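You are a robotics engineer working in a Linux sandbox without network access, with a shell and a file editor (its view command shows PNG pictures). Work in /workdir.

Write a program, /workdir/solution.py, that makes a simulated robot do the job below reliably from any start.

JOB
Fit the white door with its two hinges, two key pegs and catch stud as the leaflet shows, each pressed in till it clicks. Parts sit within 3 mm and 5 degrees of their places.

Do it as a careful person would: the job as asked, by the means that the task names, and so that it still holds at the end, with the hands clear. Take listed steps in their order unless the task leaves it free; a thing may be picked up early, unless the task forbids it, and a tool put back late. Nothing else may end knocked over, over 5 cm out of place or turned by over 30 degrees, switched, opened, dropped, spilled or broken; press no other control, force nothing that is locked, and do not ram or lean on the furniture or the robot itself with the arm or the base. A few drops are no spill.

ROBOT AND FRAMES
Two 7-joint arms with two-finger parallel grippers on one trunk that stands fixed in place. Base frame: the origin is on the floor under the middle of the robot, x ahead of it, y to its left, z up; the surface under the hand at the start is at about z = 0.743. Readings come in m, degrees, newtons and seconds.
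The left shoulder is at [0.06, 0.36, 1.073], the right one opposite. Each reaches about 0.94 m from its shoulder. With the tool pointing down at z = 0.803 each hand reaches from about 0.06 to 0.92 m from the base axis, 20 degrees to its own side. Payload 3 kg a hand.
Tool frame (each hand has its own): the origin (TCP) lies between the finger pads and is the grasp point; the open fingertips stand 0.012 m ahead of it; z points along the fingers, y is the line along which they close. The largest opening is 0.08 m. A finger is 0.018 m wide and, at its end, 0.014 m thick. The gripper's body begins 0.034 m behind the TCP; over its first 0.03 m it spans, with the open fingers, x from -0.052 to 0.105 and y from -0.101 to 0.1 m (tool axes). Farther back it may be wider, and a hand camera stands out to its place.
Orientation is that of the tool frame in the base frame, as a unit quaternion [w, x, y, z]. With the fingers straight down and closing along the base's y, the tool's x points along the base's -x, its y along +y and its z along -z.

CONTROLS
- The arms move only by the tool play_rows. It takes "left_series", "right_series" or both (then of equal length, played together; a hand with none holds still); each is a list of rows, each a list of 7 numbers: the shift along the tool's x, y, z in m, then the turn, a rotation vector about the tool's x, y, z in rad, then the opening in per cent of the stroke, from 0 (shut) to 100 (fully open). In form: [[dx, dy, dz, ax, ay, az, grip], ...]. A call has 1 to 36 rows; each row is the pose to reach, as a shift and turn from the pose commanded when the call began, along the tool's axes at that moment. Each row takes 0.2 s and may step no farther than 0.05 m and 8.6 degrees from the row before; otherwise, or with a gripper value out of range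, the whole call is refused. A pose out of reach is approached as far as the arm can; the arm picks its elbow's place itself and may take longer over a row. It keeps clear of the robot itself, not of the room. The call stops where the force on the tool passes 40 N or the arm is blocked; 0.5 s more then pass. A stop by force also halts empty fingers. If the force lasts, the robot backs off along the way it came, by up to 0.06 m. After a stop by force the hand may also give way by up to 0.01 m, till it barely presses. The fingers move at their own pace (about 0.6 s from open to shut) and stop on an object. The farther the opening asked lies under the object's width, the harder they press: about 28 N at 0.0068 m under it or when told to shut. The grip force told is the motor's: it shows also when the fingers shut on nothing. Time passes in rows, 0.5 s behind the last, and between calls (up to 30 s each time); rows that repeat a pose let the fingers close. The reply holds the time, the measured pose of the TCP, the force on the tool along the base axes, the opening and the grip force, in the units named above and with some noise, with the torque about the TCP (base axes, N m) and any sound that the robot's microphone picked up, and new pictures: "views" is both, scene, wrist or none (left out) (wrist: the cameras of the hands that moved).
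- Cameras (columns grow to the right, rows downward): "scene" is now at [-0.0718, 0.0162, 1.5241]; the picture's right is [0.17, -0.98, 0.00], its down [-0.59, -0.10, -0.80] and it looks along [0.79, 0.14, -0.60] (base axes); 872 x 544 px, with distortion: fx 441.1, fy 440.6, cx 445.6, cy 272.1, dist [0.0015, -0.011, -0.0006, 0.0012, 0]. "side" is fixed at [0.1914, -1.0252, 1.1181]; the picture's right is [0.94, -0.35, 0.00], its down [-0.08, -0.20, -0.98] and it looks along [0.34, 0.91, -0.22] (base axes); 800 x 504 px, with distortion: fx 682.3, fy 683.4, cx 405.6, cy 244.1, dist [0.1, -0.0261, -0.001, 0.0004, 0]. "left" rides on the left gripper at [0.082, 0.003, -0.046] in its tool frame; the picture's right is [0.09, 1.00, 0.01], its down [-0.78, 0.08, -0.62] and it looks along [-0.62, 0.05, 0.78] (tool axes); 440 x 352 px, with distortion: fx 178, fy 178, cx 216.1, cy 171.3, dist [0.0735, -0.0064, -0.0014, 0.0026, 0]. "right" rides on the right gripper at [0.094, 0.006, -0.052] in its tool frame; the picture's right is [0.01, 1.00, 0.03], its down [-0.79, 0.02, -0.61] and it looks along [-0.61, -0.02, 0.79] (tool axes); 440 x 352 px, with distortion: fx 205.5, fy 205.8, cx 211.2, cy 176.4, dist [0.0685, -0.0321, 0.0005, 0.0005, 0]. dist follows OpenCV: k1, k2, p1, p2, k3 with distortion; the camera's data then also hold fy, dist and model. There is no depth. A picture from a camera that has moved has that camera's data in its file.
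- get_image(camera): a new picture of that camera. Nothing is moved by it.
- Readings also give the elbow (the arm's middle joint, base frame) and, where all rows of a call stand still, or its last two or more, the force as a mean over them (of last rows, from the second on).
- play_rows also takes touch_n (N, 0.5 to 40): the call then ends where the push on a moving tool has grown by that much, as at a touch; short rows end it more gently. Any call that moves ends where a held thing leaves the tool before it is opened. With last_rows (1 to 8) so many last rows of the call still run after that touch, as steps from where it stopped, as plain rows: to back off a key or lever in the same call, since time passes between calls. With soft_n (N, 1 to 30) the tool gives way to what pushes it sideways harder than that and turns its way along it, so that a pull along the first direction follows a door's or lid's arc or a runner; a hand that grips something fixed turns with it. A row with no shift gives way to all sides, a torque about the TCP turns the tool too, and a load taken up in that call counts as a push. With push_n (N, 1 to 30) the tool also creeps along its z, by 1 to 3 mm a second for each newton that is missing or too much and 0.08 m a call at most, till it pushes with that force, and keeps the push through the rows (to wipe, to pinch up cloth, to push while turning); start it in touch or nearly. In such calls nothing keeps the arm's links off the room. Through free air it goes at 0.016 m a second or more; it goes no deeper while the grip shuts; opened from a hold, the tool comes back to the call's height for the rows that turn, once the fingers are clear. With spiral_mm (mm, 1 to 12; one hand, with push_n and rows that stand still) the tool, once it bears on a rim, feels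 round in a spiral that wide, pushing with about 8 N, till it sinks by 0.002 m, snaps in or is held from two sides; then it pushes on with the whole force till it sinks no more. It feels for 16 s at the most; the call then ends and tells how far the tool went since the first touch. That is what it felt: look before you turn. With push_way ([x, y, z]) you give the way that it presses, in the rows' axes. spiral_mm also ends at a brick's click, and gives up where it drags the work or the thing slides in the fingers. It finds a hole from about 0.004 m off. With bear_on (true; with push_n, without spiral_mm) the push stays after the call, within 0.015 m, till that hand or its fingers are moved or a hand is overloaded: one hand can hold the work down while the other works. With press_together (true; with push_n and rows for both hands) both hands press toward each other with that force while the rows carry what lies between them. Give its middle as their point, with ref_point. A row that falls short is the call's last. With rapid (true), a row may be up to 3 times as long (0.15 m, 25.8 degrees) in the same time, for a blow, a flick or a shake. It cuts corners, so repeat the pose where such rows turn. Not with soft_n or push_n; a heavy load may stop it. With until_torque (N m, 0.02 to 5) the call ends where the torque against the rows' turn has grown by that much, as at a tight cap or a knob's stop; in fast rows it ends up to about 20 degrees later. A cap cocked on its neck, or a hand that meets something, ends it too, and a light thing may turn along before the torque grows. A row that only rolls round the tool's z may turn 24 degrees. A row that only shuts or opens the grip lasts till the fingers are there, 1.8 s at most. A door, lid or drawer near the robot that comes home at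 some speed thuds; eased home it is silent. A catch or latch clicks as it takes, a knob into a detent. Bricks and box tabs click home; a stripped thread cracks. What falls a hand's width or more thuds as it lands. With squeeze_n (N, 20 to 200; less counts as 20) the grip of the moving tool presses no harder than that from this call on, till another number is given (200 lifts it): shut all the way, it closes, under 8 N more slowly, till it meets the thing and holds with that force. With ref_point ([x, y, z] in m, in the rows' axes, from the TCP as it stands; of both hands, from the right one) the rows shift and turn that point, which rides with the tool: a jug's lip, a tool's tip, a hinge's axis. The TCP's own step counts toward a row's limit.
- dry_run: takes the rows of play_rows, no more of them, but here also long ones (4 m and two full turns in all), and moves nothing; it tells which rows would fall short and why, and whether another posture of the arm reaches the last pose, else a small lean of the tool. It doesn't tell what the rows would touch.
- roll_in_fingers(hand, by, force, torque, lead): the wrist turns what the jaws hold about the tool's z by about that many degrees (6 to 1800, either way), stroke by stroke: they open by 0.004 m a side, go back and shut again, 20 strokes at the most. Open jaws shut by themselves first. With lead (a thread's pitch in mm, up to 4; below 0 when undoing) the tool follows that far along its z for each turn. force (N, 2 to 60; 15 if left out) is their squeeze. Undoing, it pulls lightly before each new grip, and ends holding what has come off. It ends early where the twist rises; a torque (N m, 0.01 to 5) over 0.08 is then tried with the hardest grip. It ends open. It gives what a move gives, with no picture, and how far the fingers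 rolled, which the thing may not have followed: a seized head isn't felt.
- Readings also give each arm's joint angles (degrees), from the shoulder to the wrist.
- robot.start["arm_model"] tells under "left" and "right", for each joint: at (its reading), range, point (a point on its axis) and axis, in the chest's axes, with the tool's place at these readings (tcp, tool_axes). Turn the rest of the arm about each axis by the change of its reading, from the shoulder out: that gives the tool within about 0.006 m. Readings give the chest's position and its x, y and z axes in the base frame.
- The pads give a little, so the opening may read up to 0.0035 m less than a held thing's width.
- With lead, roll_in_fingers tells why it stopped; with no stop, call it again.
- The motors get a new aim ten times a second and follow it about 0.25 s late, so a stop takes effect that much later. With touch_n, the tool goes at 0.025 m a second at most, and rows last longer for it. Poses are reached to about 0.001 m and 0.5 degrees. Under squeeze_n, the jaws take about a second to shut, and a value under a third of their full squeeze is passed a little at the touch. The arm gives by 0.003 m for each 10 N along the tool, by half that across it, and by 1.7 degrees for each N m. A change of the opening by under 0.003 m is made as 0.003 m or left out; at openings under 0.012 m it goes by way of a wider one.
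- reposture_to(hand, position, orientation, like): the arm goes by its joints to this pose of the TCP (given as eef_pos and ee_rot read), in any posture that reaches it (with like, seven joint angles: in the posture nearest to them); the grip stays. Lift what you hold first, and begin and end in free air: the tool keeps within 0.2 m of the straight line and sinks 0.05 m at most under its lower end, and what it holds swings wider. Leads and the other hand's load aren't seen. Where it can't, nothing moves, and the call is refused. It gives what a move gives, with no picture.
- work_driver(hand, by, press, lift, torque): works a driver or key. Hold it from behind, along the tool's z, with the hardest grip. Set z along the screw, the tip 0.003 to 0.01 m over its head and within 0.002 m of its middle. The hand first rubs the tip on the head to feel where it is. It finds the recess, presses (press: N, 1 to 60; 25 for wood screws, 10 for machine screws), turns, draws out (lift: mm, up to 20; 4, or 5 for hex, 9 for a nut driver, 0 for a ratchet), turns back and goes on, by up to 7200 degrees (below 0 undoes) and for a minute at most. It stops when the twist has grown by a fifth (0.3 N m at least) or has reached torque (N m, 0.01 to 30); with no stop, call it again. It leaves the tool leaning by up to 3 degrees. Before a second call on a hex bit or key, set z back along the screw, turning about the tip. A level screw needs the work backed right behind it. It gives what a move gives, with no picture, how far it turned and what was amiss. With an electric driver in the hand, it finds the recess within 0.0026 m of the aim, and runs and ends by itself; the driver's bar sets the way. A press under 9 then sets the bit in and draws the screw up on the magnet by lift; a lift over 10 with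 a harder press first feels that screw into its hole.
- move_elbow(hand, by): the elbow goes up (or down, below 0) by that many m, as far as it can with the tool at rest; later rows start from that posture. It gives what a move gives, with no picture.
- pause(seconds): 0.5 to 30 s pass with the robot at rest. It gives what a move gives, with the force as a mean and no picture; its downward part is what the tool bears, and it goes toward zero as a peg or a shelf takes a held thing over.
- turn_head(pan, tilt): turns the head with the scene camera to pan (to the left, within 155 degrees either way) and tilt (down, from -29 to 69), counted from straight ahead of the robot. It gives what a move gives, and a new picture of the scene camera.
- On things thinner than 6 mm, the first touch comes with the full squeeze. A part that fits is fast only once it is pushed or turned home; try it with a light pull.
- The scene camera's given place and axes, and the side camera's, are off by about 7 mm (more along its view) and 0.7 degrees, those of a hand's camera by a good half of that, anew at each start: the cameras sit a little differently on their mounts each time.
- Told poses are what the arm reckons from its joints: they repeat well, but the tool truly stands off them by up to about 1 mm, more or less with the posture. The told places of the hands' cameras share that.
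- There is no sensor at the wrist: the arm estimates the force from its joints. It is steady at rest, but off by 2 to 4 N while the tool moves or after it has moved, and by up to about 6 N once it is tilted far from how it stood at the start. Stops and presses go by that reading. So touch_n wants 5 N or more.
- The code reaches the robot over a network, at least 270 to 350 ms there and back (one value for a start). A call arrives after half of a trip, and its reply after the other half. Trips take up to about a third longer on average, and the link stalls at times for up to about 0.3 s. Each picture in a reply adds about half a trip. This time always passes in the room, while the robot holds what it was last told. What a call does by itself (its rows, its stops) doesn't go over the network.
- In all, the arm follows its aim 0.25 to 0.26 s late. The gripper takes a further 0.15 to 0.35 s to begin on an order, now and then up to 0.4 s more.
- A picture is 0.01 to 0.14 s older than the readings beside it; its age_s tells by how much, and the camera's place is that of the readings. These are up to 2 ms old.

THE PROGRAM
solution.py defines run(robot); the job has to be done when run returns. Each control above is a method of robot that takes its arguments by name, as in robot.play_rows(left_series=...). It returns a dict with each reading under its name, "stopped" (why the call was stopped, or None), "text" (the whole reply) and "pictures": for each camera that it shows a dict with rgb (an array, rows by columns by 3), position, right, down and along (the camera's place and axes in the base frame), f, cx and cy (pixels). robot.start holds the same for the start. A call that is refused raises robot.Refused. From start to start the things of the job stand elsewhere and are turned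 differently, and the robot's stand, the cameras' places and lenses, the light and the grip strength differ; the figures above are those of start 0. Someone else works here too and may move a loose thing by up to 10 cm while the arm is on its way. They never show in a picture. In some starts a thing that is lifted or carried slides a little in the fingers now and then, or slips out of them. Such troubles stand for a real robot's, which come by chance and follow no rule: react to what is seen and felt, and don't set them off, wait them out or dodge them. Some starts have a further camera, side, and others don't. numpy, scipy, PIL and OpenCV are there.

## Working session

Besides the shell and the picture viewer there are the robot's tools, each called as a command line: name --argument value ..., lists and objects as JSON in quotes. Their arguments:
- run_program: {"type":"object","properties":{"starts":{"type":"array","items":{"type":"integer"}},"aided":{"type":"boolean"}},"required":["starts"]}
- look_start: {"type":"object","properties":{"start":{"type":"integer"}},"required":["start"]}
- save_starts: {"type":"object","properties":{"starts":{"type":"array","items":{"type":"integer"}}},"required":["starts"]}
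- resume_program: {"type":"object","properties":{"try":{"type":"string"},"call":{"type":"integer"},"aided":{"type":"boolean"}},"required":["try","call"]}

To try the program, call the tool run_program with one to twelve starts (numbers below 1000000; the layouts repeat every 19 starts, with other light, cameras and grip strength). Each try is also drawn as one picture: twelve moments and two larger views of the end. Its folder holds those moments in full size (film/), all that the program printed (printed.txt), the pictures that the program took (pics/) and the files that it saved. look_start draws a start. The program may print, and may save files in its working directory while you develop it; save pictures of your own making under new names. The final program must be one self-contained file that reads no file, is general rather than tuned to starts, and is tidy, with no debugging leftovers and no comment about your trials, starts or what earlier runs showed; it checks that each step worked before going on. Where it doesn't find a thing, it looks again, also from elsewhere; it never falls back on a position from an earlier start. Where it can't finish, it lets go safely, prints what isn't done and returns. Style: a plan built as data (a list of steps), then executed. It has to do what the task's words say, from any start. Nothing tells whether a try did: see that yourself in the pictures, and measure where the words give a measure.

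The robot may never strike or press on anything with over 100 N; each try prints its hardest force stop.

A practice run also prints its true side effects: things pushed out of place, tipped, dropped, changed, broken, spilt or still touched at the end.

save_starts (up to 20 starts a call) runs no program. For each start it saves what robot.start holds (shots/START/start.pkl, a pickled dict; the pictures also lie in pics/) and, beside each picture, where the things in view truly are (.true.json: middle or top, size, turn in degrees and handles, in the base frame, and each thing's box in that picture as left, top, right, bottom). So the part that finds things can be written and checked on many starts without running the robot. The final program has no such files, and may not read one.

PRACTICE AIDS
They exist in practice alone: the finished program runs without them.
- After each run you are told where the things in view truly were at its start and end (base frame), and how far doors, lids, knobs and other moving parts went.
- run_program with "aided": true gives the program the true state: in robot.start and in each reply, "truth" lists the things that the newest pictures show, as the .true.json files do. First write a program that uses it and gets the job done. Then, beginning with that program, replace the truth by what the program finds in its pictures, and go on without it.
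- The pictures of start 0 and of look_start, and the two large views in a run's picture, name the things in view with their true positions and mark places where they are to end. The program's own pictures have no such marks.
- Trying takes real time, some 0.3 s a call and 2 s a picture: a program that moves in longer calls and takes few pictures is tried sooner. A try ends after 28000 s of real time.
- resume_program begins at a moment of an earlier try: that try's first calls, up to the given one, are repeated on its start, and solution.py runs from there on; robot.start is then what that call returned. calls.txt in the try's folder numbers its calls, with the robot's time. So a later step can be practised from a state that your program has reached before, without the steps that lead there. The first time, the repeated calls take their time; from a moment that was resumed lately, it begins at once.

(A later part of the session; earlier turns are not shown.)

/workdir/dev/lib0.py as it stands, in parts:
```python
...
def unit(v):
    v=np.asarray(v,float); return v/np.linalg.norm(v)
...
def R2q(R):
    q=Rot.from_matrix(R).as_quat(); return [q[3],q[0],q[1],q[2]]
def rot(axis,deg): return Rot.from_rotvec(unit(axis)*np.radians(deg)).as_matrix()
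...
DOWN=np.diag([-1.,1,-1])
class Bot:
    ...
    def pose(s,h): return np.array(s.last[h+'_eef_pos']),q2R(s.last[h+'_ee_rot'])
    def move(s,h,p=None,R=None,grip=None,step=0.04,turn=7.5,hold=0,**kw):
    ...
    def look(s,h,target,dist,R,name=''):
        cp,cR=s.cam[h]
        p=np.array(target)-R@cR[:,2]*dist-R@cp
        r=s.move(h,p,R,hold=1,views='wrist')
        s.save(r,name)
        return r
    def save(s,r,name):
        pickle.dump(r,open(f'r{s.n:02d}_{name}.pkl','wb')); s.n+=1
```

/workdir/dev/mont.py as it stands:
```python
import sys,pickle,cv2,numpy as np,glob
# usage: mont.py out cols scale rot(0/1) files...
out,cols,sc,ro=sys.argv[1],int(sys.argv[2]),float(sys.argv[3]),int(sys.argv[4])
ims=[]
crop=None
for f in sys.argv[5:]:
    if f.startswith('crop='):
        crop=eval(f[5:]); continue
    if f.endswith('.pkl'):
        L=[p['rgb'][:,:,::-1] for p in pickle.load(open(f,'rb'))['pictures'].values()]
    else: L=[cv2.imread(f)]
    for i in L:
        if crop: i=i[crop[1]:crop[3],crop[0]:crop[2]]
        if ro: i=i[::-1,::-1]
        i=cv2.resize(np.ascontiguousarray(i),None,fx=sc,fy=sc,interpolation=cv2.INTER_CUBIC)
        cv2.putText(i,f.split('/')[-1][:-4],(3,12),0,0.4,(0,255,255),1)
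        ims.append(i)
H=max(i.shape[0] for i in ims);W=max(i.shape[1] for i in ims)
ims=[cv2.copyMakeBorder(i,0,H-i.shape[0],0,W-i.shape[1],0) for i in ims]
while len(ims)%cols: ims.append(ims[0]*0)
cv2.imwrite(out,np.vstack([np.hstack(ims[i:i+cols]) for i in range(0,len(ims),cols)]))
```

View /workdir/pics/a.png

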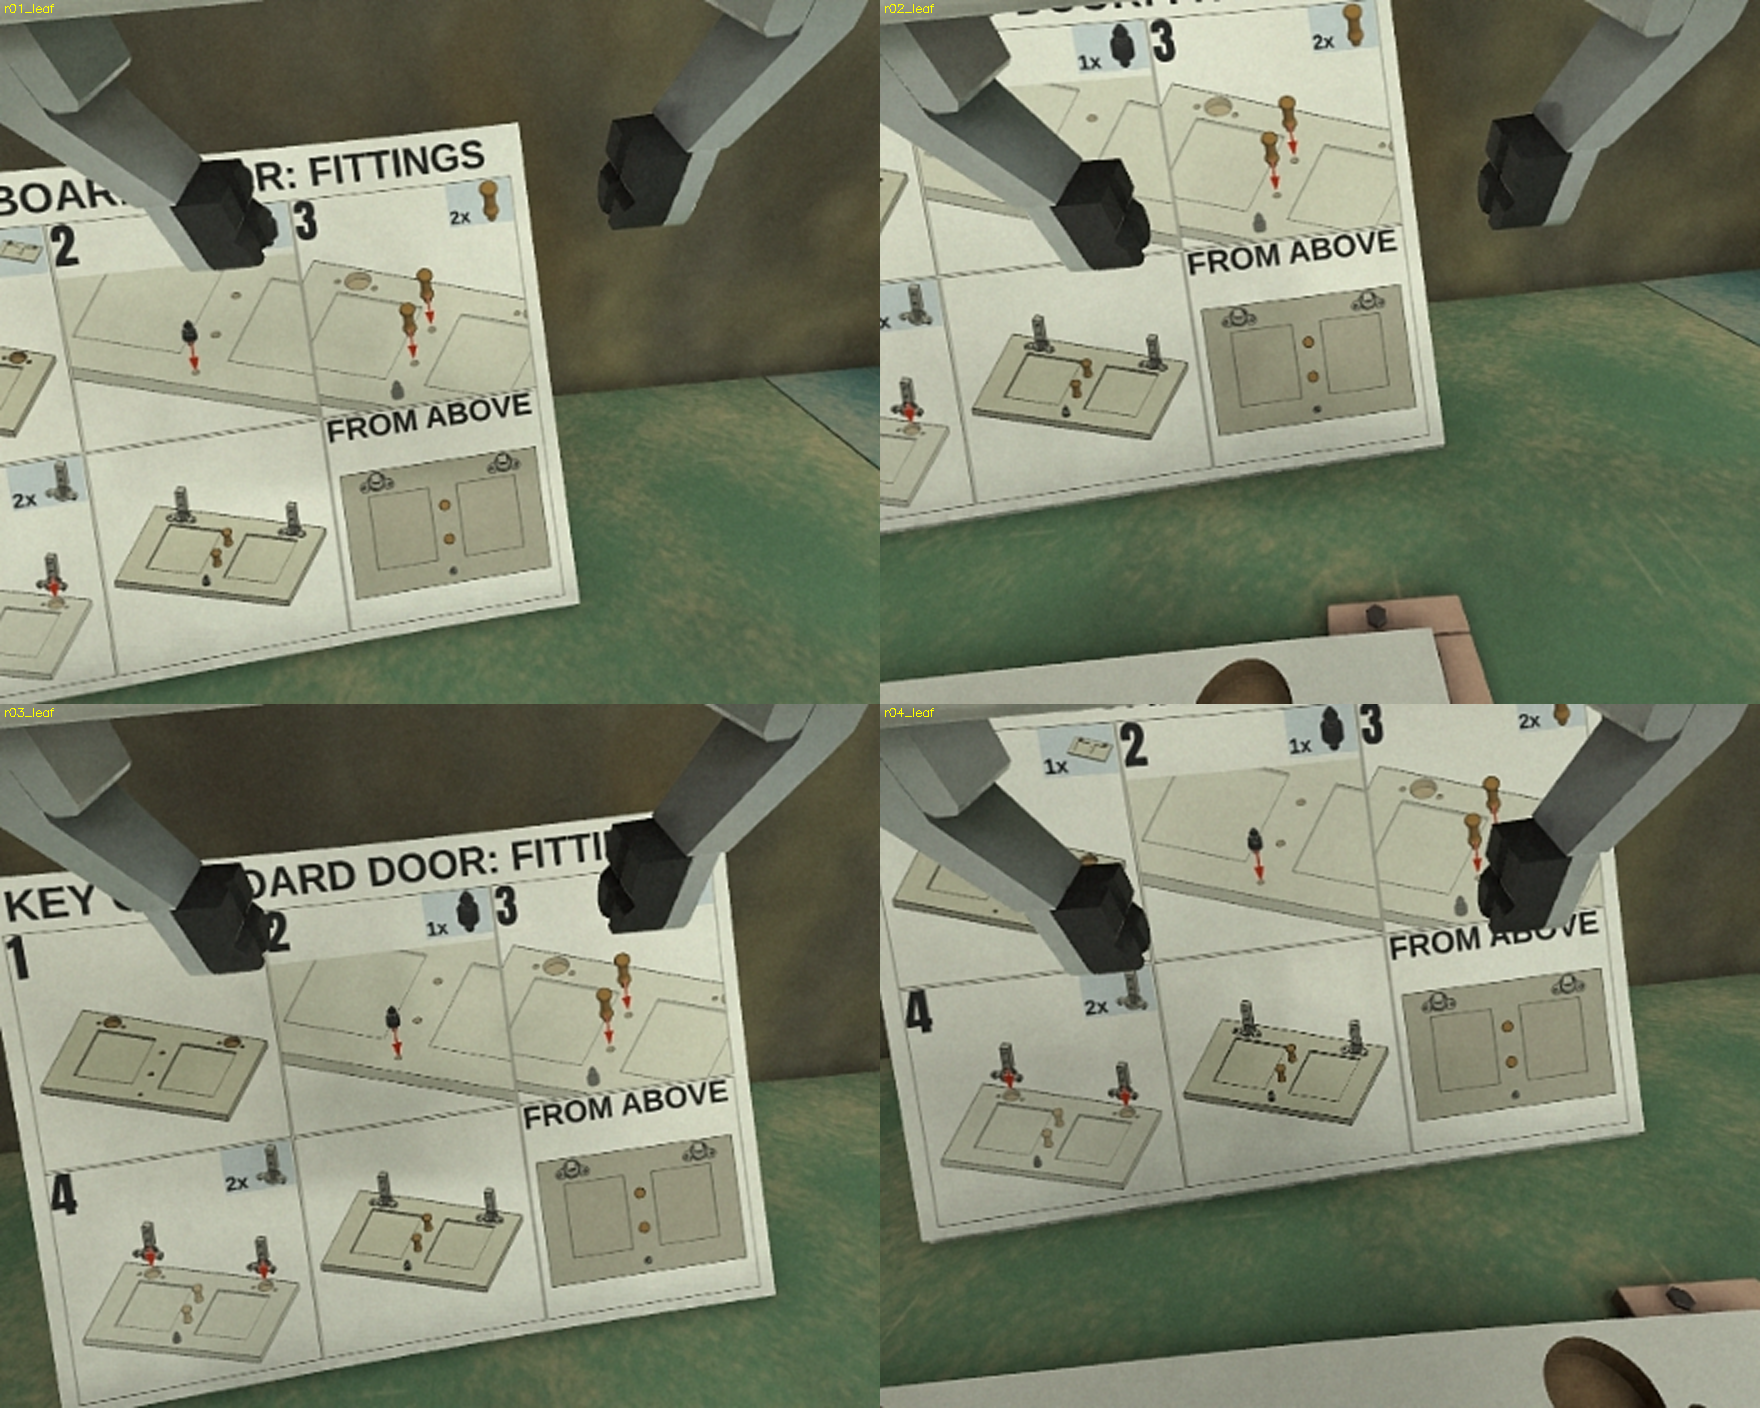

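View /workdir/pics/b.png

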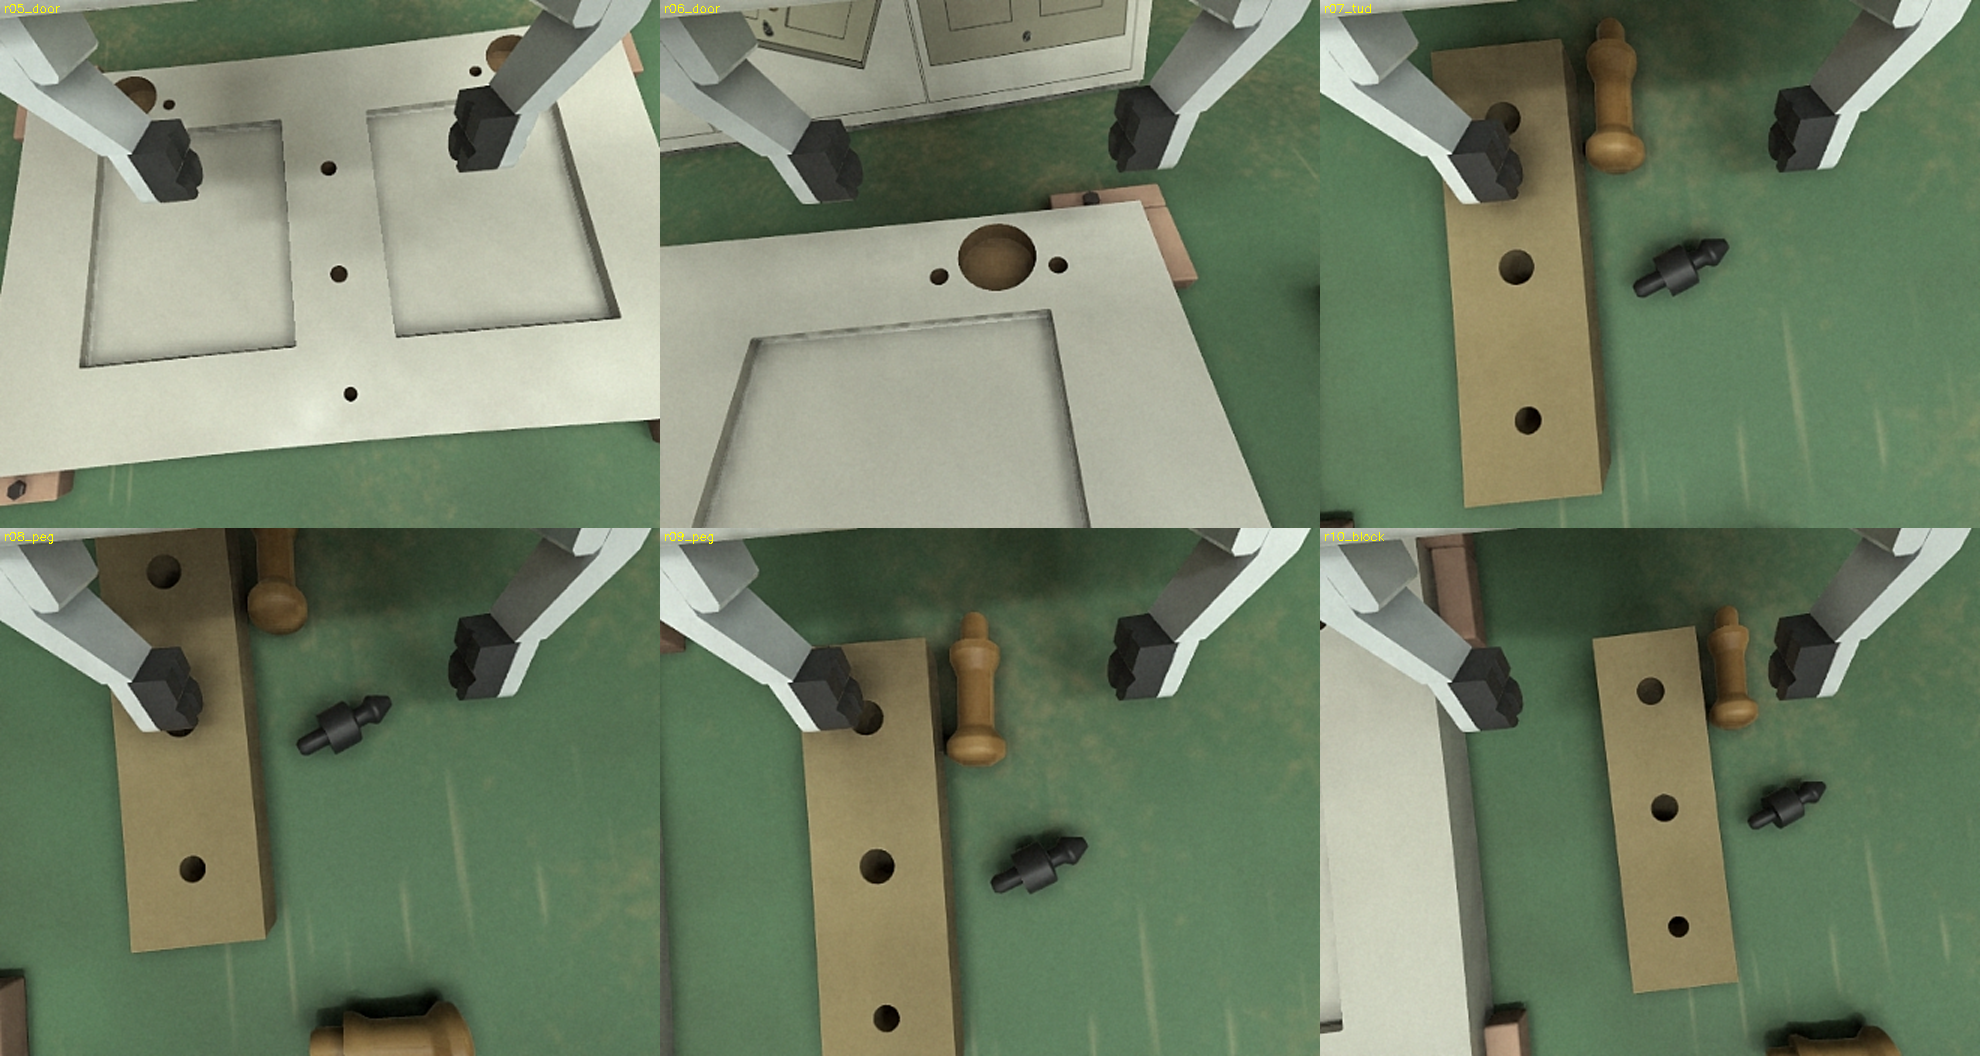

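View /workdir/pics/c.png

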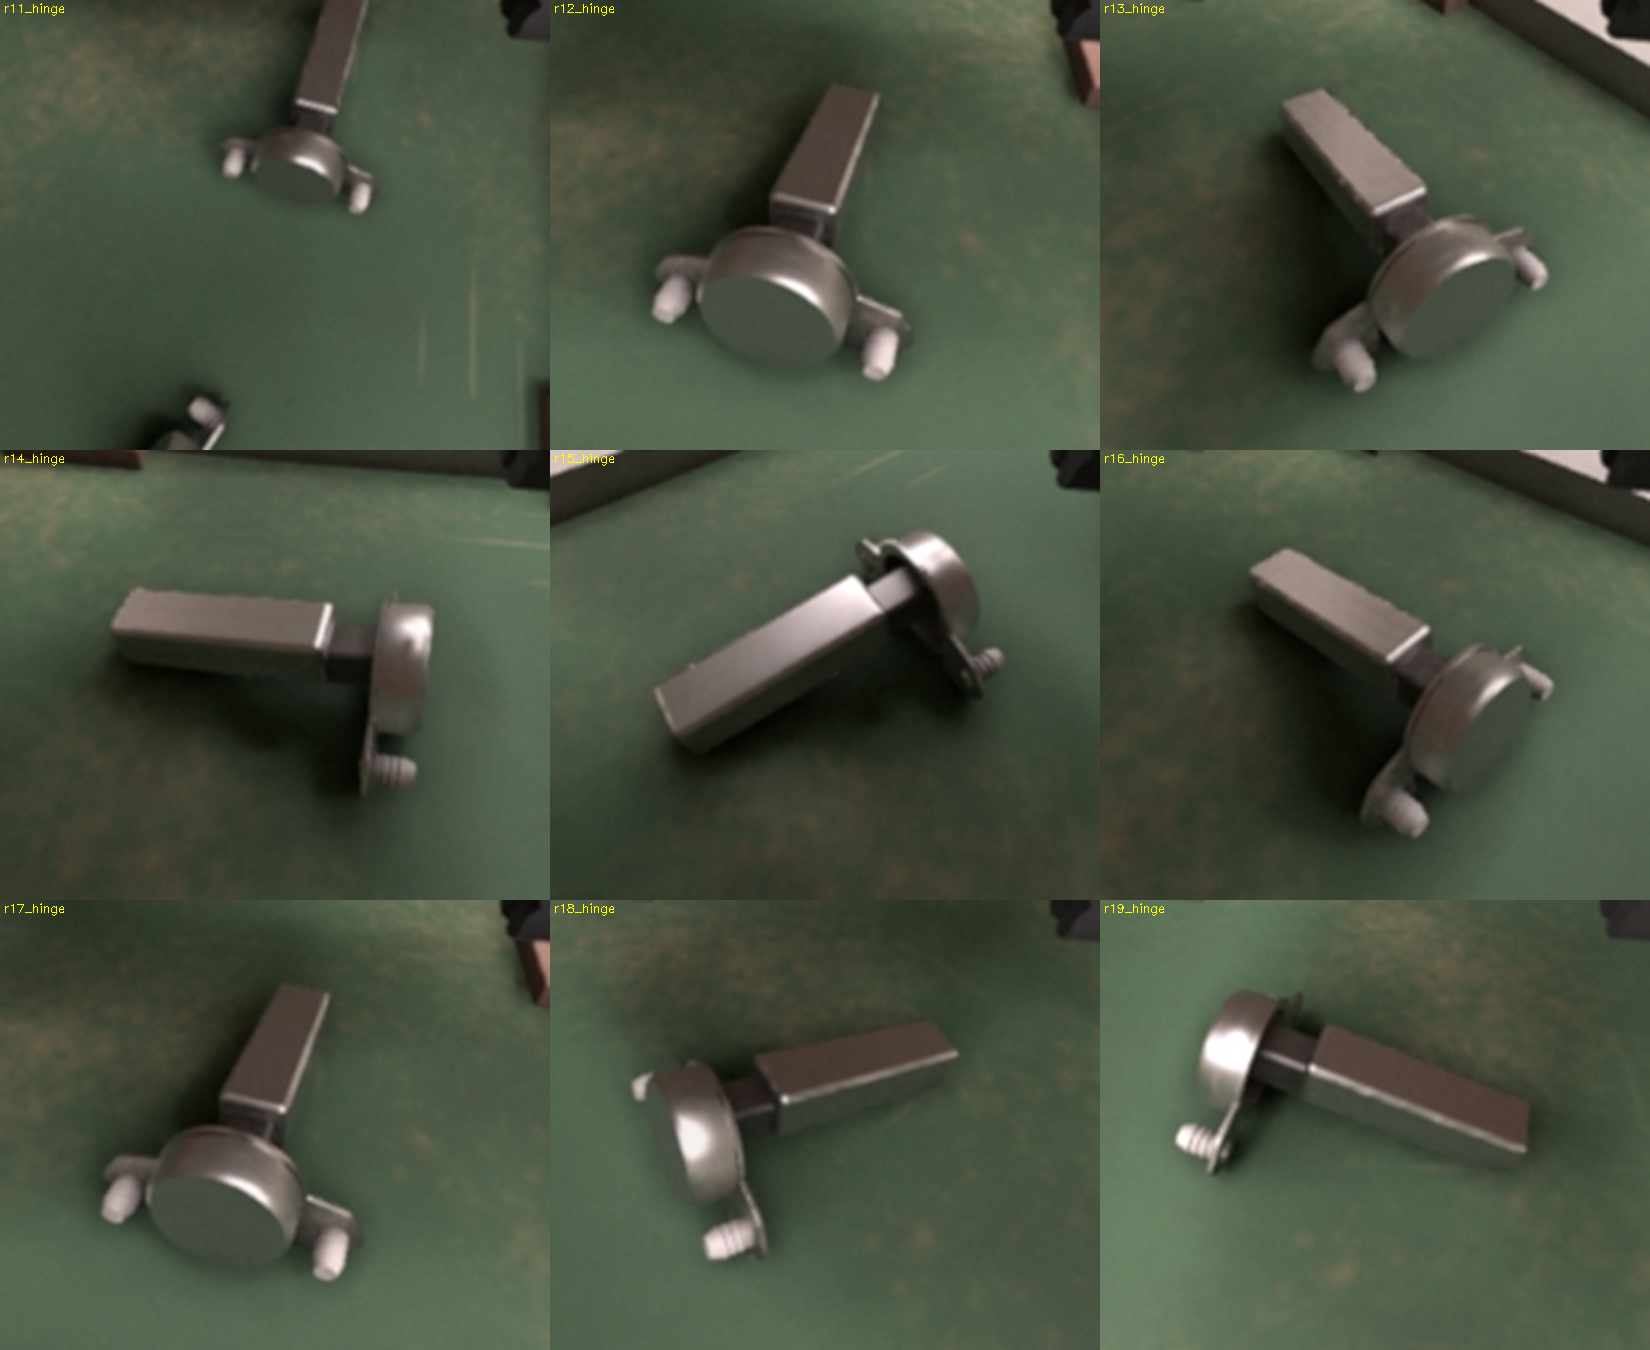

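```bash
cd /workdir; cat > dev/ex2.py <<'E'
def frame(z,x):
    z=unit(z); x=unit(np.array(x)-z*np.dot(x,z)); return np.array([x,np.cross(z,x),z]).T
def run(robot):
    b=Bot(robot)
    b.move('left',[0.5,0.25,1.05],DOWN)
    b.move('left',[0.5,0.08,1.05],rot(Z,-90)@DOWN)
    RL=frame([0,-1,0],[0,0,-1])
    b.move('left',[0.5,0.0,1.05],RL)
    # left finger pads at x=0.46 and 0.54
    tg=np.array([0.54,0,1.05])
    b.move('right',[0.5,-0.2,1.15],DOWN)
    b.move('right',[0.5,-0.08,1.15],rot(Z,45)@DOWN)
    b.look('right',tg,0.16,rot(Z,45)@DOWN,'f')
    b.look('right',tg+[0,-0.02,0],0.15,rot(Z,20)@DOWN,'f')
    b.move('right',[0.5,-0.1,1.15],rot(Z,90)@DOWN)
    b.move('right',[0.5,-0.06,1.1],frame([0,1,-0.8],[0,0,-1]))
    b.look('right',tg,0.15,frame([0,1,-0.8],[0,0,-1]),'f')
    b.move('right',[0.5,-0.3,1.15],rot(Z,60)@DOWN)
    r=robot.turn_head(pan=0,tilt=30)
    c=r['pictures']['scene']; print(c['position'])
    p=c['position']+c['along']*0.16
    for R in (frame([-0.3,-1,0.3],[0,0,-1]),frame([-0.8,-0.7,0.5],[0,0,-1]),frame([-0.86,-0.1,0.5],[0,0,-1])):
        try:
            b.last=robot.reposture_to(hand='left',position=list(p+c['along']*0.12),orientation=R2q(R)); b.cmd['left']=b.pose('left')
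            b.move('left',p,R,step=0.02)
            b.save(robot.get_image(camera='scene'),'s')
        except robot.Refused as e: print('refused',e)
    print(robot.dry_run(left_series=[[0,0,-0.2,0,0,0,100],[0,0,-1.2,0,0,0,100]]))
E
cat dev/lib0.py dev/ex2.py > solution.py
```

```text
(no output)
```

run_program --starts '[1]' --aided true

```text
start 1: the program ran to its end; ended at 39 s after 20 calls; force stops 0; side effects: pressed on front wall with the arm or base; picture: runs/004_start1/film.png
truly, at the start (base frame, m): catch stud middle [0.647, -0.421, 0.746], turned -137.0 degrees; key peg middle [0.538, -0.406, 0.747], turned 161.0 degrees; key peg middle [0.713, -0.414, 0.747], turned -94.0 degrees; cup hinge middle [0.788, 0.218, 0.747], turned 70.0 degrees; cup hinge middle [0.623, 0.261, 0.747], turned -42.0 degrees; key cupboard door middle [0.711, -0.082, 0.747], turned -100.0 degrees
truly, at the end (base frame, m): catch stud middle [0.647, -0.421, 0.746], turned -137.0 degrees; key peg middle [0.538, -0.406, 0.747], turned 161.0 degrees; key peg middle [0.713, -0.414, 0.747], turned -94.0 degrees; cup hinge middle [0.788, 0.218, 0.747], turned 70.0 degrees; cup hinge middle [0.623, 0.261, 0.747], turned -42.0 degrees
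[-6.6500e-02  1.0000e-04  1.5354e+00]
refused it found no way there; nothing moved
!! left stopped stopped in row 3 (left hand): the arm was blocked (forearm on something outside); the commanded pose is now the measured one err [ 0.1485 -0.0446 -0.1206] 10.96
clock: 32.7
left_eef_pos: [0.2205, -0.0443, 1.3346]
left_ee_rot: [-0.334, -0.512, -0.264, 0.746]
left_ft_force: [-0.1, -2.0, -0.1]
left_moment: [-0.16, 0.21, 0.03]
left_width: 0.0801
left_gripper_force: 0.0
left_joint angles: [57.1, -30.6, -13.6, 144.4, 104.3, 89.5, -113.0]
left_elbow: [0.0269, 0.448, 1.3859]
right_eef_pos: [0.4992, -0.2974, 1.1498]
right_ee_rot: [0.001, -0.5, 0.866, 0.0]
right_ft_force: [0.9, -1.1, -0.3]
right_moment: [0.0, 0.0, 0.18]
right_width: 0.0801
right_gripper_force: 0.0
right_joint angles: [4.2, -20.9, 3.4, 129.0, 1.3, 71.8, -53.0]
right_elbow: [0.0238, -0.3579, 1.398]
left joints allow a turn about the tool's z of: [90.0, -230.0]
the left forearm leant on something, up to 17 N
chest position: [-0.0, -0.0001, 1.073]
chest axes: [[1.0, 0.0, 0.0], [0.0, 1.0, 0.0], [0.0, 0.0, 1.0]]
head pan, tilt: [0.1, 30.1]
hardest press of base, trunk or arm so far: 354 N
stops so far: 2
stopped in row 3 (left hand): the arm was blocked (forearm on something outside); the commanded pose is now the measured one
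{'stopped': None, 'text': 'left hand would fall short: row 2 (row 2: the arm is stretched; short by 0.59 m and 0.0 degrees; no clear posture reaches the last pose from here)', 'left hand would fall short': 'row 2 (row 2: the arm is stretched; short by 0.59 m and 0.0 degrees; no clear posture reaches the last pose from here)', 'truth': [{'name': 'catch stud', 'centre': [0.647, -0.421, 0.746], 'size': [0.016, 0.016, 0.037], 'yaw': -137.0, 'tilt': 90, 'foot_top_z': [0.738, 0.754]}, {'name': 'key peg', 'centre': [0.538, -0.406, 0.747], 'size': [0.021, 0.021, 0.053], 'yaw': 161.0, 'tilt': 87, 'foot_top_z': [0.733, 0.761]}, {'name': 'key peg', 'centre': [0.713, -0.414, 0.747], 'size': [0.021, 0.021, 0.053], 'yaw': -94.0, 'tilt': 87, 'foot_top_z': [0.733, 0.761]}, {'name': 'cup hinge', 'centre': [0.788, 0.218, 0.747], 'size': [0.068, 0.034, 0.087], 'yaw': 70.0, 'tilt': 103, 'foot_top_z': [0.721, 0.774]}, {'name': 'cup hinge', 'centre': [0.623, 0.261, 0.747], 'size': [0.068, 0.034, 0.087], 'yaw': -42.0, 'tilt': 103, 'foot_top_z': [0.721, 0.774]}], 'pictures': {}}
```

```bash
cd /workdir; R=runs/004_start1; ls $R; python3 dev/mont.py pics/a.png 3 3 1 "crop=(120,85,330,265)" $R/r0[0-2]*.pkl "crop=(290,190,600,370)" $R/r0[3-9]*.pkl
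```

```text
calls.txt
film
film.png
pics
printed.txt
r00_f.pkl
r01_f.pkl
r02_f.pkl
r03_s.pkl
r04_s.pkl
solution.py
```

View /workdir/pics/a.png

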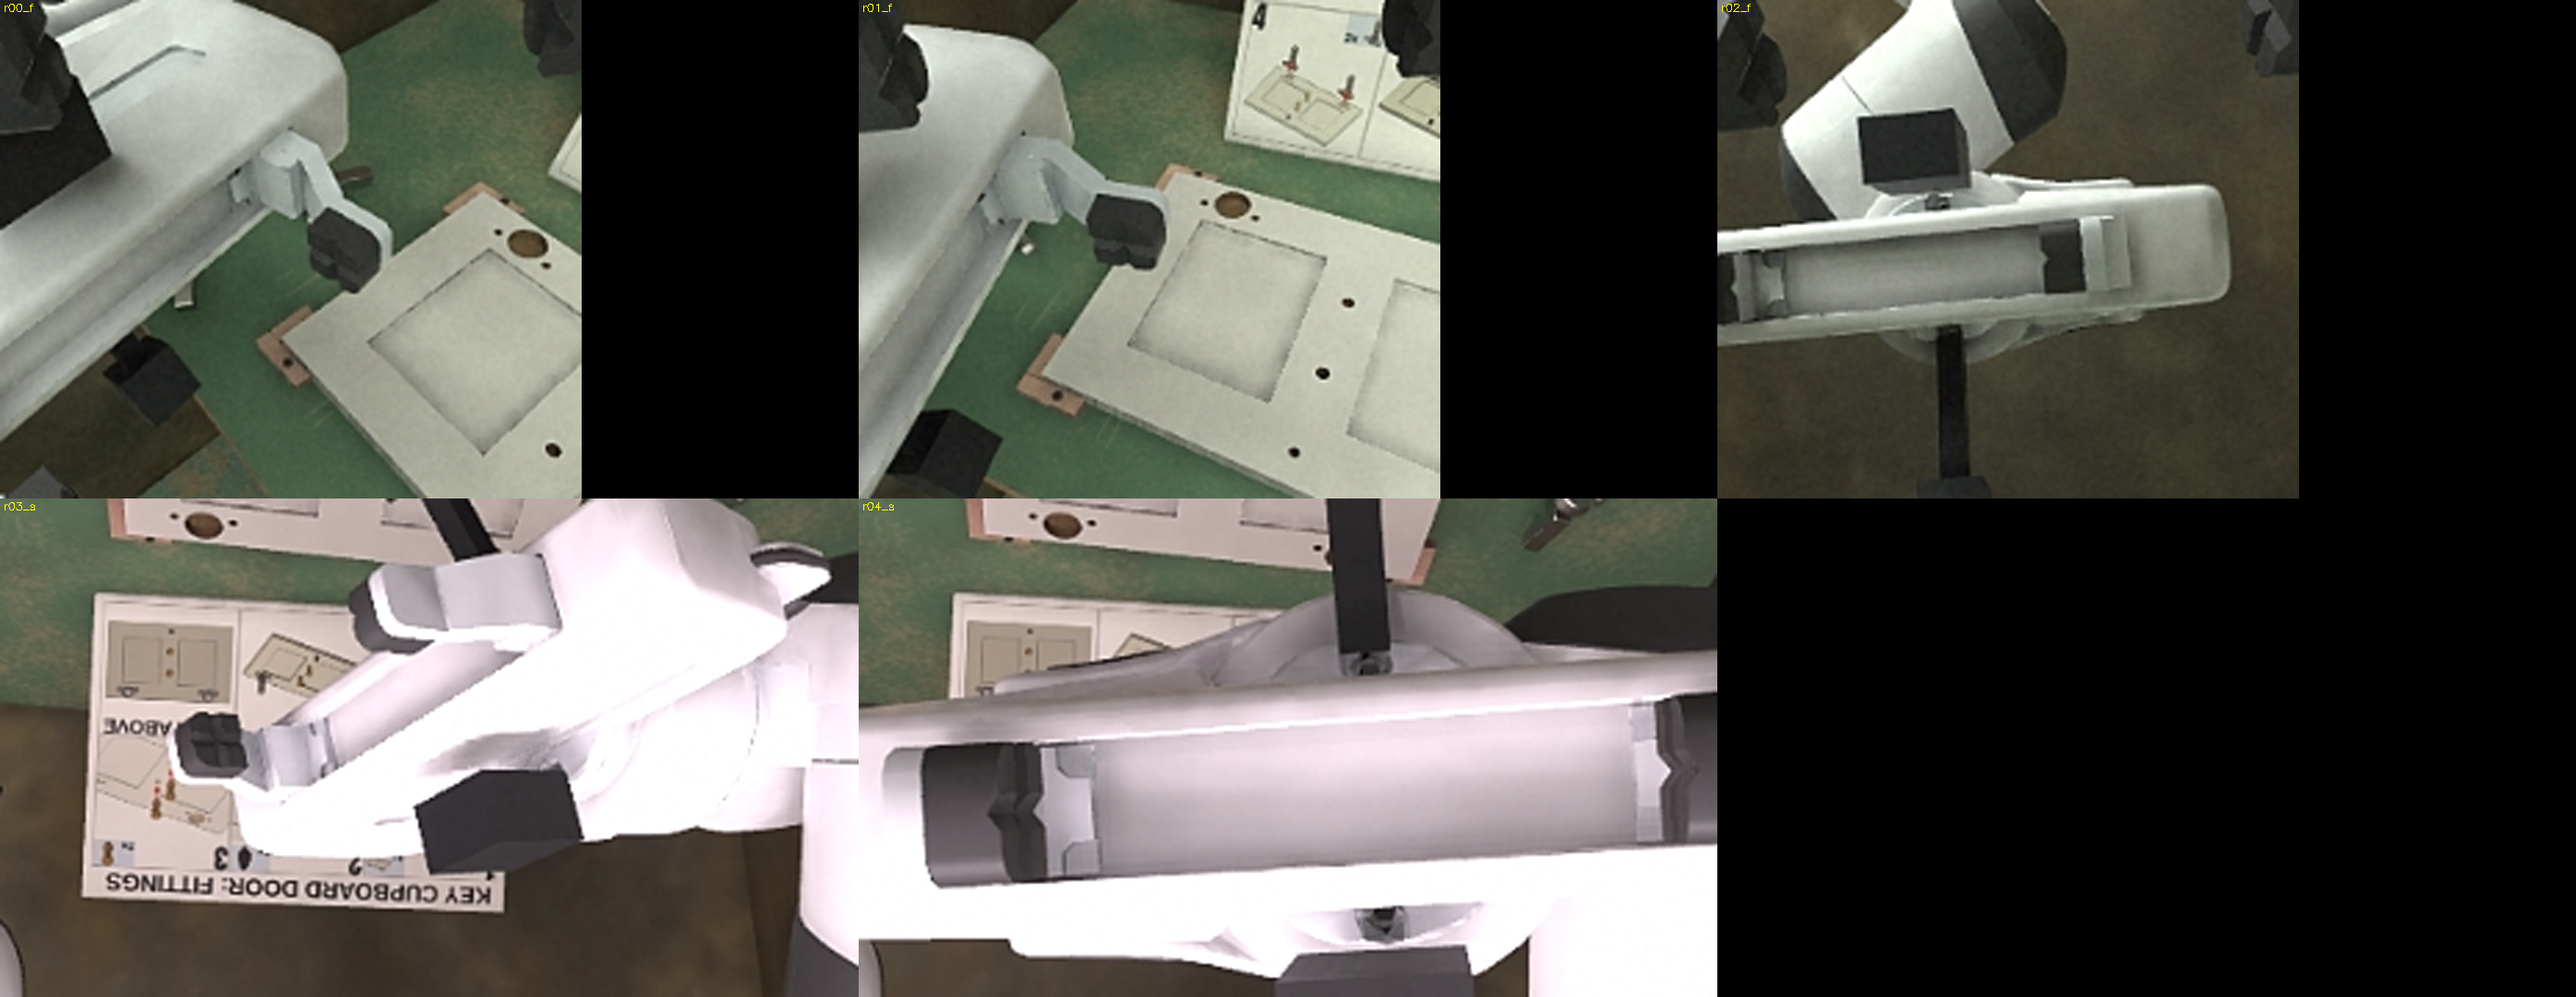

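View /workdir/runs/004_start1/film.png

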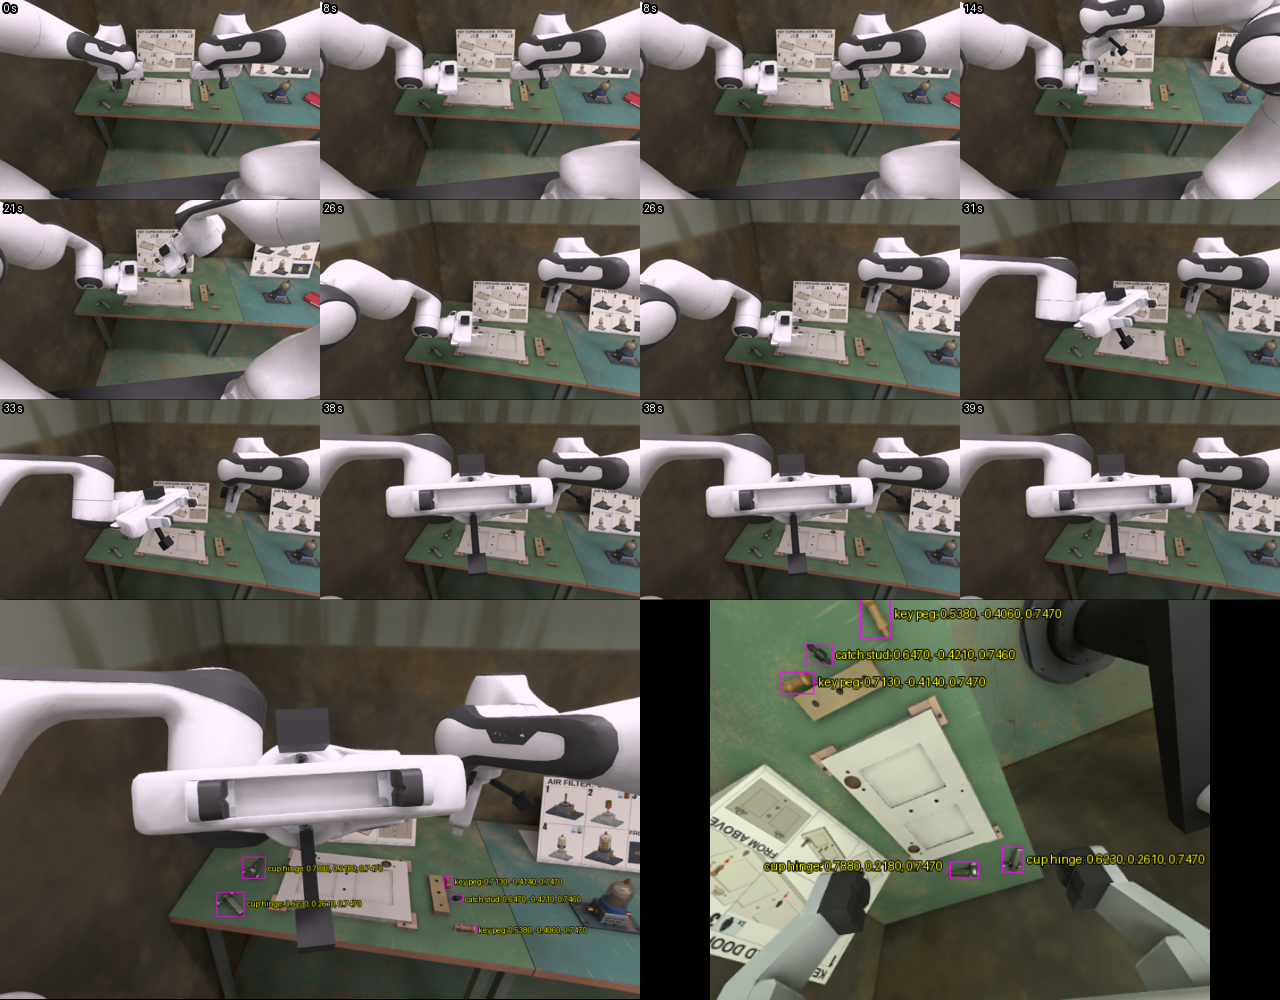

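```bash
cd /workdir; cat > dev/util.py <<'E'
import numpy as np, cv2, pickle, json, glob
from lib0 import *
def proj(c,P):
    P=np.asarray(P,float)-c['position']
    z=P@c['along']; x=P@c['right']/z; y=P@c['down']/z
    k1,k2,p1,p2,k3=c['dist']; r2=x*x+y*y; d=1+k1*r2+k2*r2**2+k3*r2**3
    u=c['f']*(x*d+2*p1*x*y+p2*(r2+2*x*x))+c['cx']; v=c['fy']*(y*d+p1*(r2+2*y*y)+2*p2*x*y)+c['cy']
    bad=(z<=0)|(r2>3)
    return np.stack([np.where(bad,-99,u),np.where(bad,-99,v)],-1)
def ray(c,uv):
    K=np.array([[c['f'],0,c['cx']],[0,c['fy'],c['cy']],[0,0,1]])
    n=cv2.undistortPoints(np.array(uv,float).reshape(-1,1,2),K,np.array(c['dist'])).reshape(-1,2)
    return n[:,:1]*c['right']+n[:,1:]*c['down']+c['along']
def onz(c,uv,z):
    d=ray(c,uv); return c['position']+d*((z-c['position'][2])/d[:,2:])
def truth(s):
    T={}
    for f in glob.glob(f'/workdir/shots/{s}/pics/*.true.json'):
        for t in json.load(open(f))['things']: T[(t['name'],tuple(t['centre']))]=t
    return list(T.values())
def start(s): return pickle.load(open(f'/workdir/shots/{s}/start.pkl','rb'))
def doorpose(s):
    d=[t for t in truth(s) if 'door' in t['name']][0]
    return np.array([*d['centre'][:2],d['foot_top_z'][0]]),rot(Z,d['yaw']+90)
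def ortho(c,o,R,xr,yr,z,res):
    xs=np.arange(xr[1],xr[0],-res); ys=np.arange(yr[1],yr[0],-res)
    G=np.stack([*np.meshgrid(xs,ys,indexing='ij'),np.full((len(xs),len(ys)),z)],-1)
    uv=proj(c,G@R.T+o).astype(np.float32)
    return cv2.remap(c['rgb'][:,:,::-1].copy(),uv[...,0],uv[...,1],cv2.INTER_CUBIC)
E
cd dev; python3 - <<'E'
from util import *
ims=[]
for s in range(19):
    o,R=doorpose(s); c=start(s)['pictures']['scene']
    i=ortho(c,o,R,(-0.3,0.4),(-0.6,0.6),0,0.0025)
    for x in(-0.2,0.2): cv2.line(i,(0,int((0.4-x)/0.0025)),(480,int((0.4-x)/0.0025)),(0,0,255))
    for y in(-0.45,0.45,-0.29): cv2.line(i,(int((0.6-y)/0.0025),0),(int((0.6-y)/0.0025),280),(0,0,255))
    cv2.putText(i,str(s),(3,20),0,0.7,(0,255,255),2)
    ims.append(i)
ims.append(ims[0]*0)
cv2.imwrite('../pics/a.png',np.vstack([np.hstack(ims[i:i+4]) for i in range(0,20,4)]))
E
```

```text
(no output)
```

View /workdir/pics/a.png

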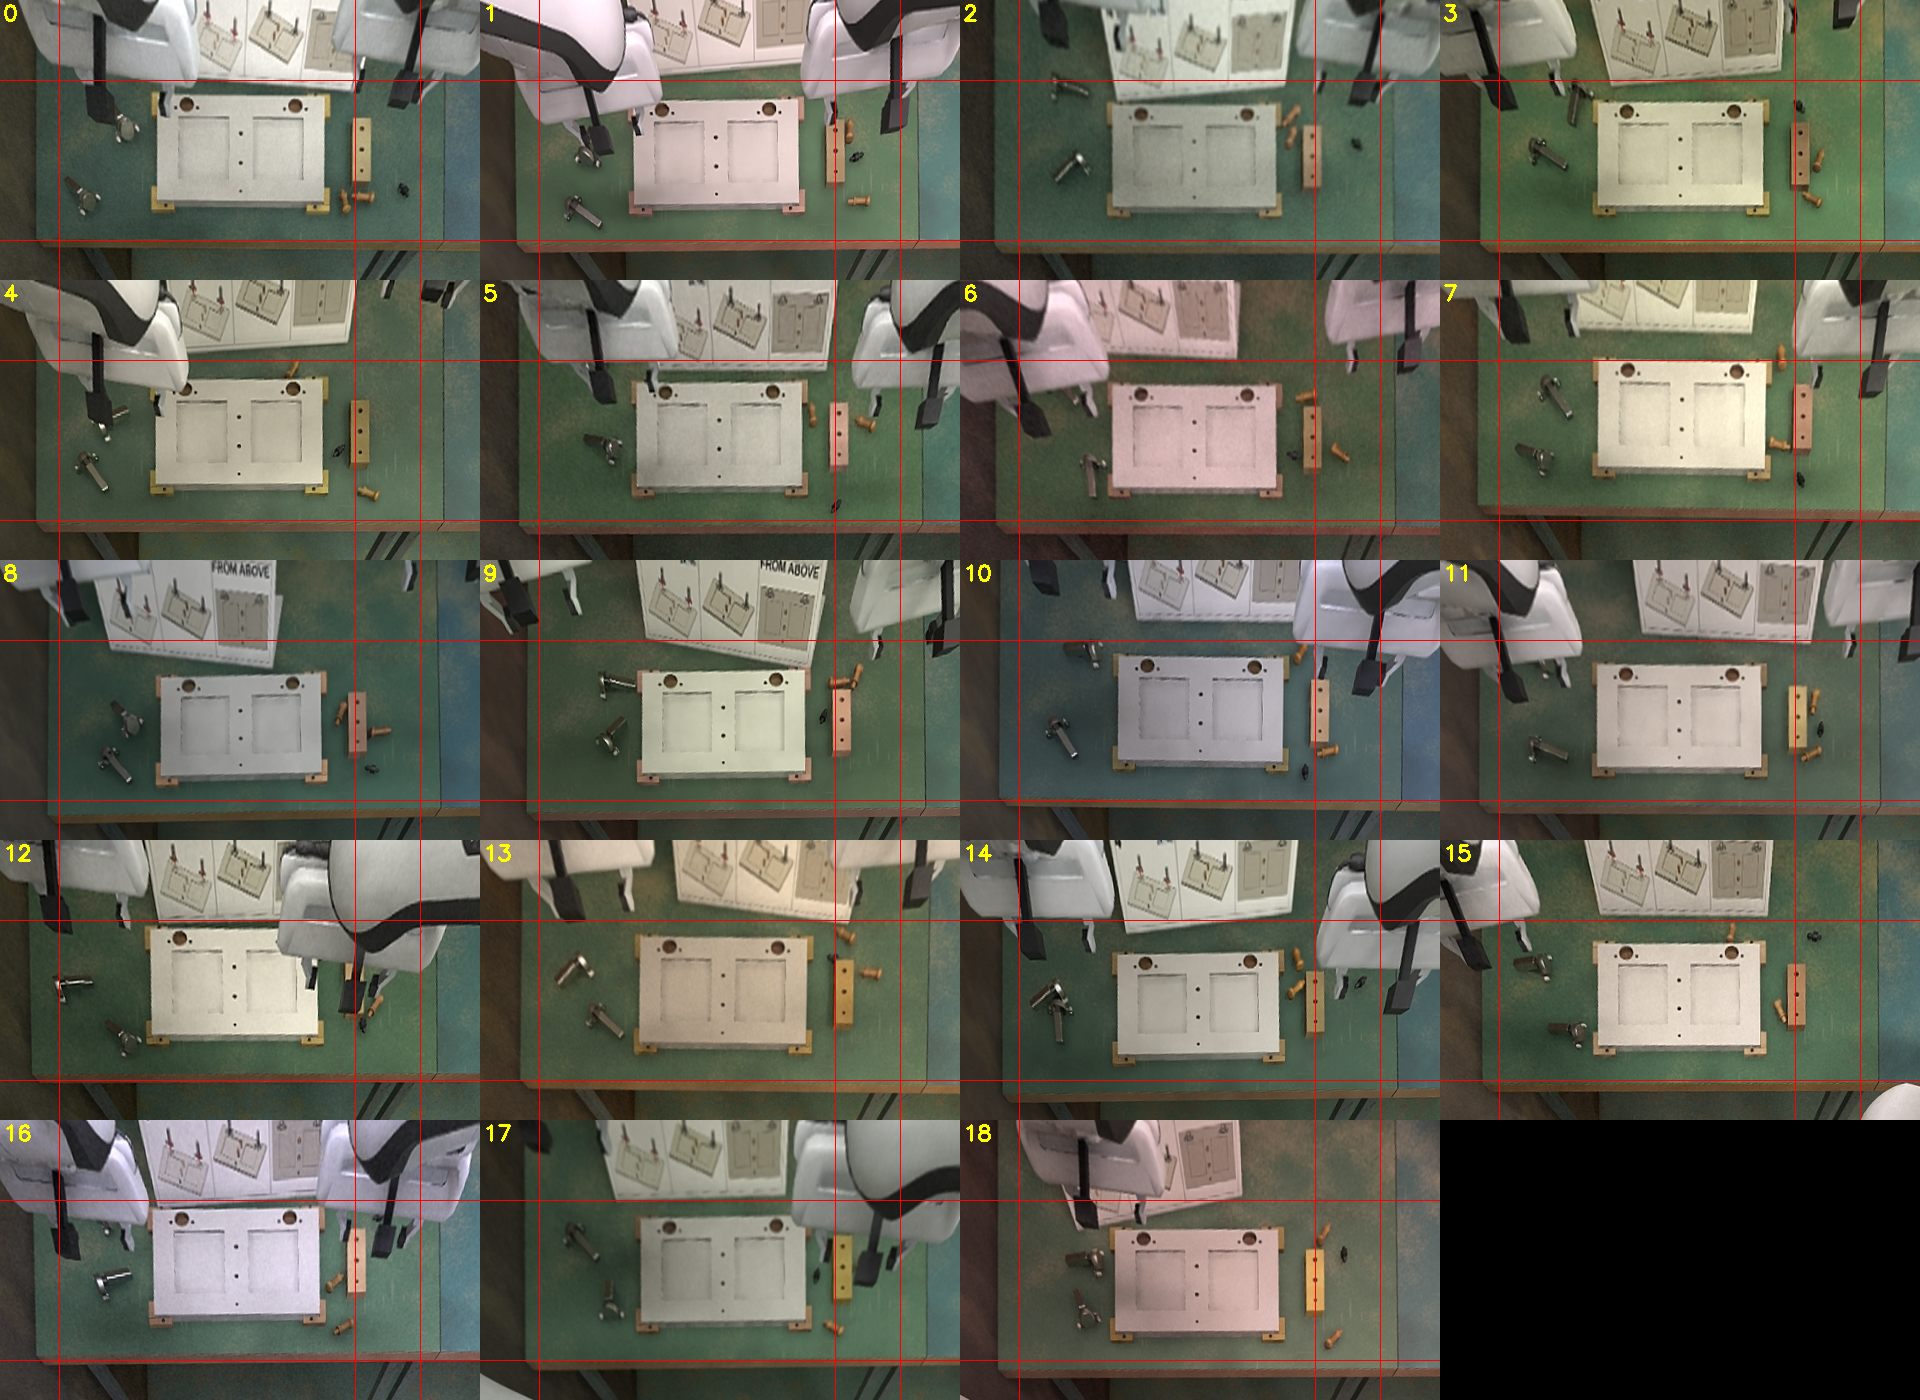

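save_starts --starts '[19,20,21,22,23,24,25,26,27,28,29,30,31,32,33,34,35,36,37,1901]'

```text
shots/19: start.pkl, pics/000_scene.true.json, pics/000_right.true.json, pics/000_left.true.json, pics/000_side.true.json
shots/20: start.pkl, pics/000_scene.true.json, pics/000_right.true.json, pics/000_left.true.json, pics/000_side.true.json
shots/21: start.pkl, pics/000_scene.true.json, pics/000_right.true.json, pics/000_left.true.json, pics/000_side.true.json
shots/22: start.pkl, pics/000_scene.true.json, pics/000_right.true.json, pics/000_left.true.json, pics/000_side.true.json
shots/23: start.pkl, pics/000_scene.true.json, pics/000_right.true.json, pics/000_left.true.json, pics/000_side.true.json
shots/24: start.pkl, pics/000_scene.true.json, pics/000_right.true.json, pics/000_left.true.json, pics/000_side.true.json
shots/25: start.pkl, pics/000_scene.true.json, pics/000_right.true.json, pics/000_left.true.json, pics/000_side.true.json
shots/26: start.pkl, pics/000_scene.true.json, pics/000_right.true.json, pics/000_left.true.json, pics/000_side.true.json
shots/27: start.pkl, pics/000_scene.true.json, pics/000_right.true.json, pics/000_left.true.json, pics/000_side.true.json
shots/28: start.pkl, pics/000_scene.true.json, pics/000_right.true.json, pics/000_left.true.json, pics/000_side.true.json
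shots/29: start.pkl, pics/000_scene.true.json, pics/000_right.true.json, pics/000_left.true.json, pics/000_side.true.json
shots/30: start.pkl, pics/000_scene.true.json, pics/000_right.true.json, pics/000_left.true.json, pics/000_side.true.json
shots/31: start.pkl, pics/000_scene.true.json, pics/000_right.true.json, pics/000_left.true.json, pics/000_side.true.json
shots/32: start.pkl, pics/000_scene.true.json, pics/000_right.true.json, pics/000_left.true.json, pics/000_side.true.json
shots/33: start.pkl, pics/000_scene.true.json, pics/000_right.true.json, pics/000_left.true.json, pics/000_side.true.json
shots/34: start.pkl, pics/000_scene.true.json, pics/000_right.true.json, pics/000_left.true.json, pics/000_side.true.json
shots/35: start.pkl, pics/000_scene.true.json, pics/000_right.true.json, pics/000_left.true.json, pics/000_side.true.json
shots/36: start.pkl, pics/000_scene.true.json, pics/000_right.true.json, pics/000_left.true.json, pics/000_side.true.json
shots/37: start.pkl, pics/000_scene.true.json, pics/000_right.true.json, pics/000_left.true.json, pics/000_side.true.json
shots/1901: start.pkl, pics/000_scene.true.json, pics/000_right.true.json, pics/000_left.true.json, pics/000_side.true.json
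```

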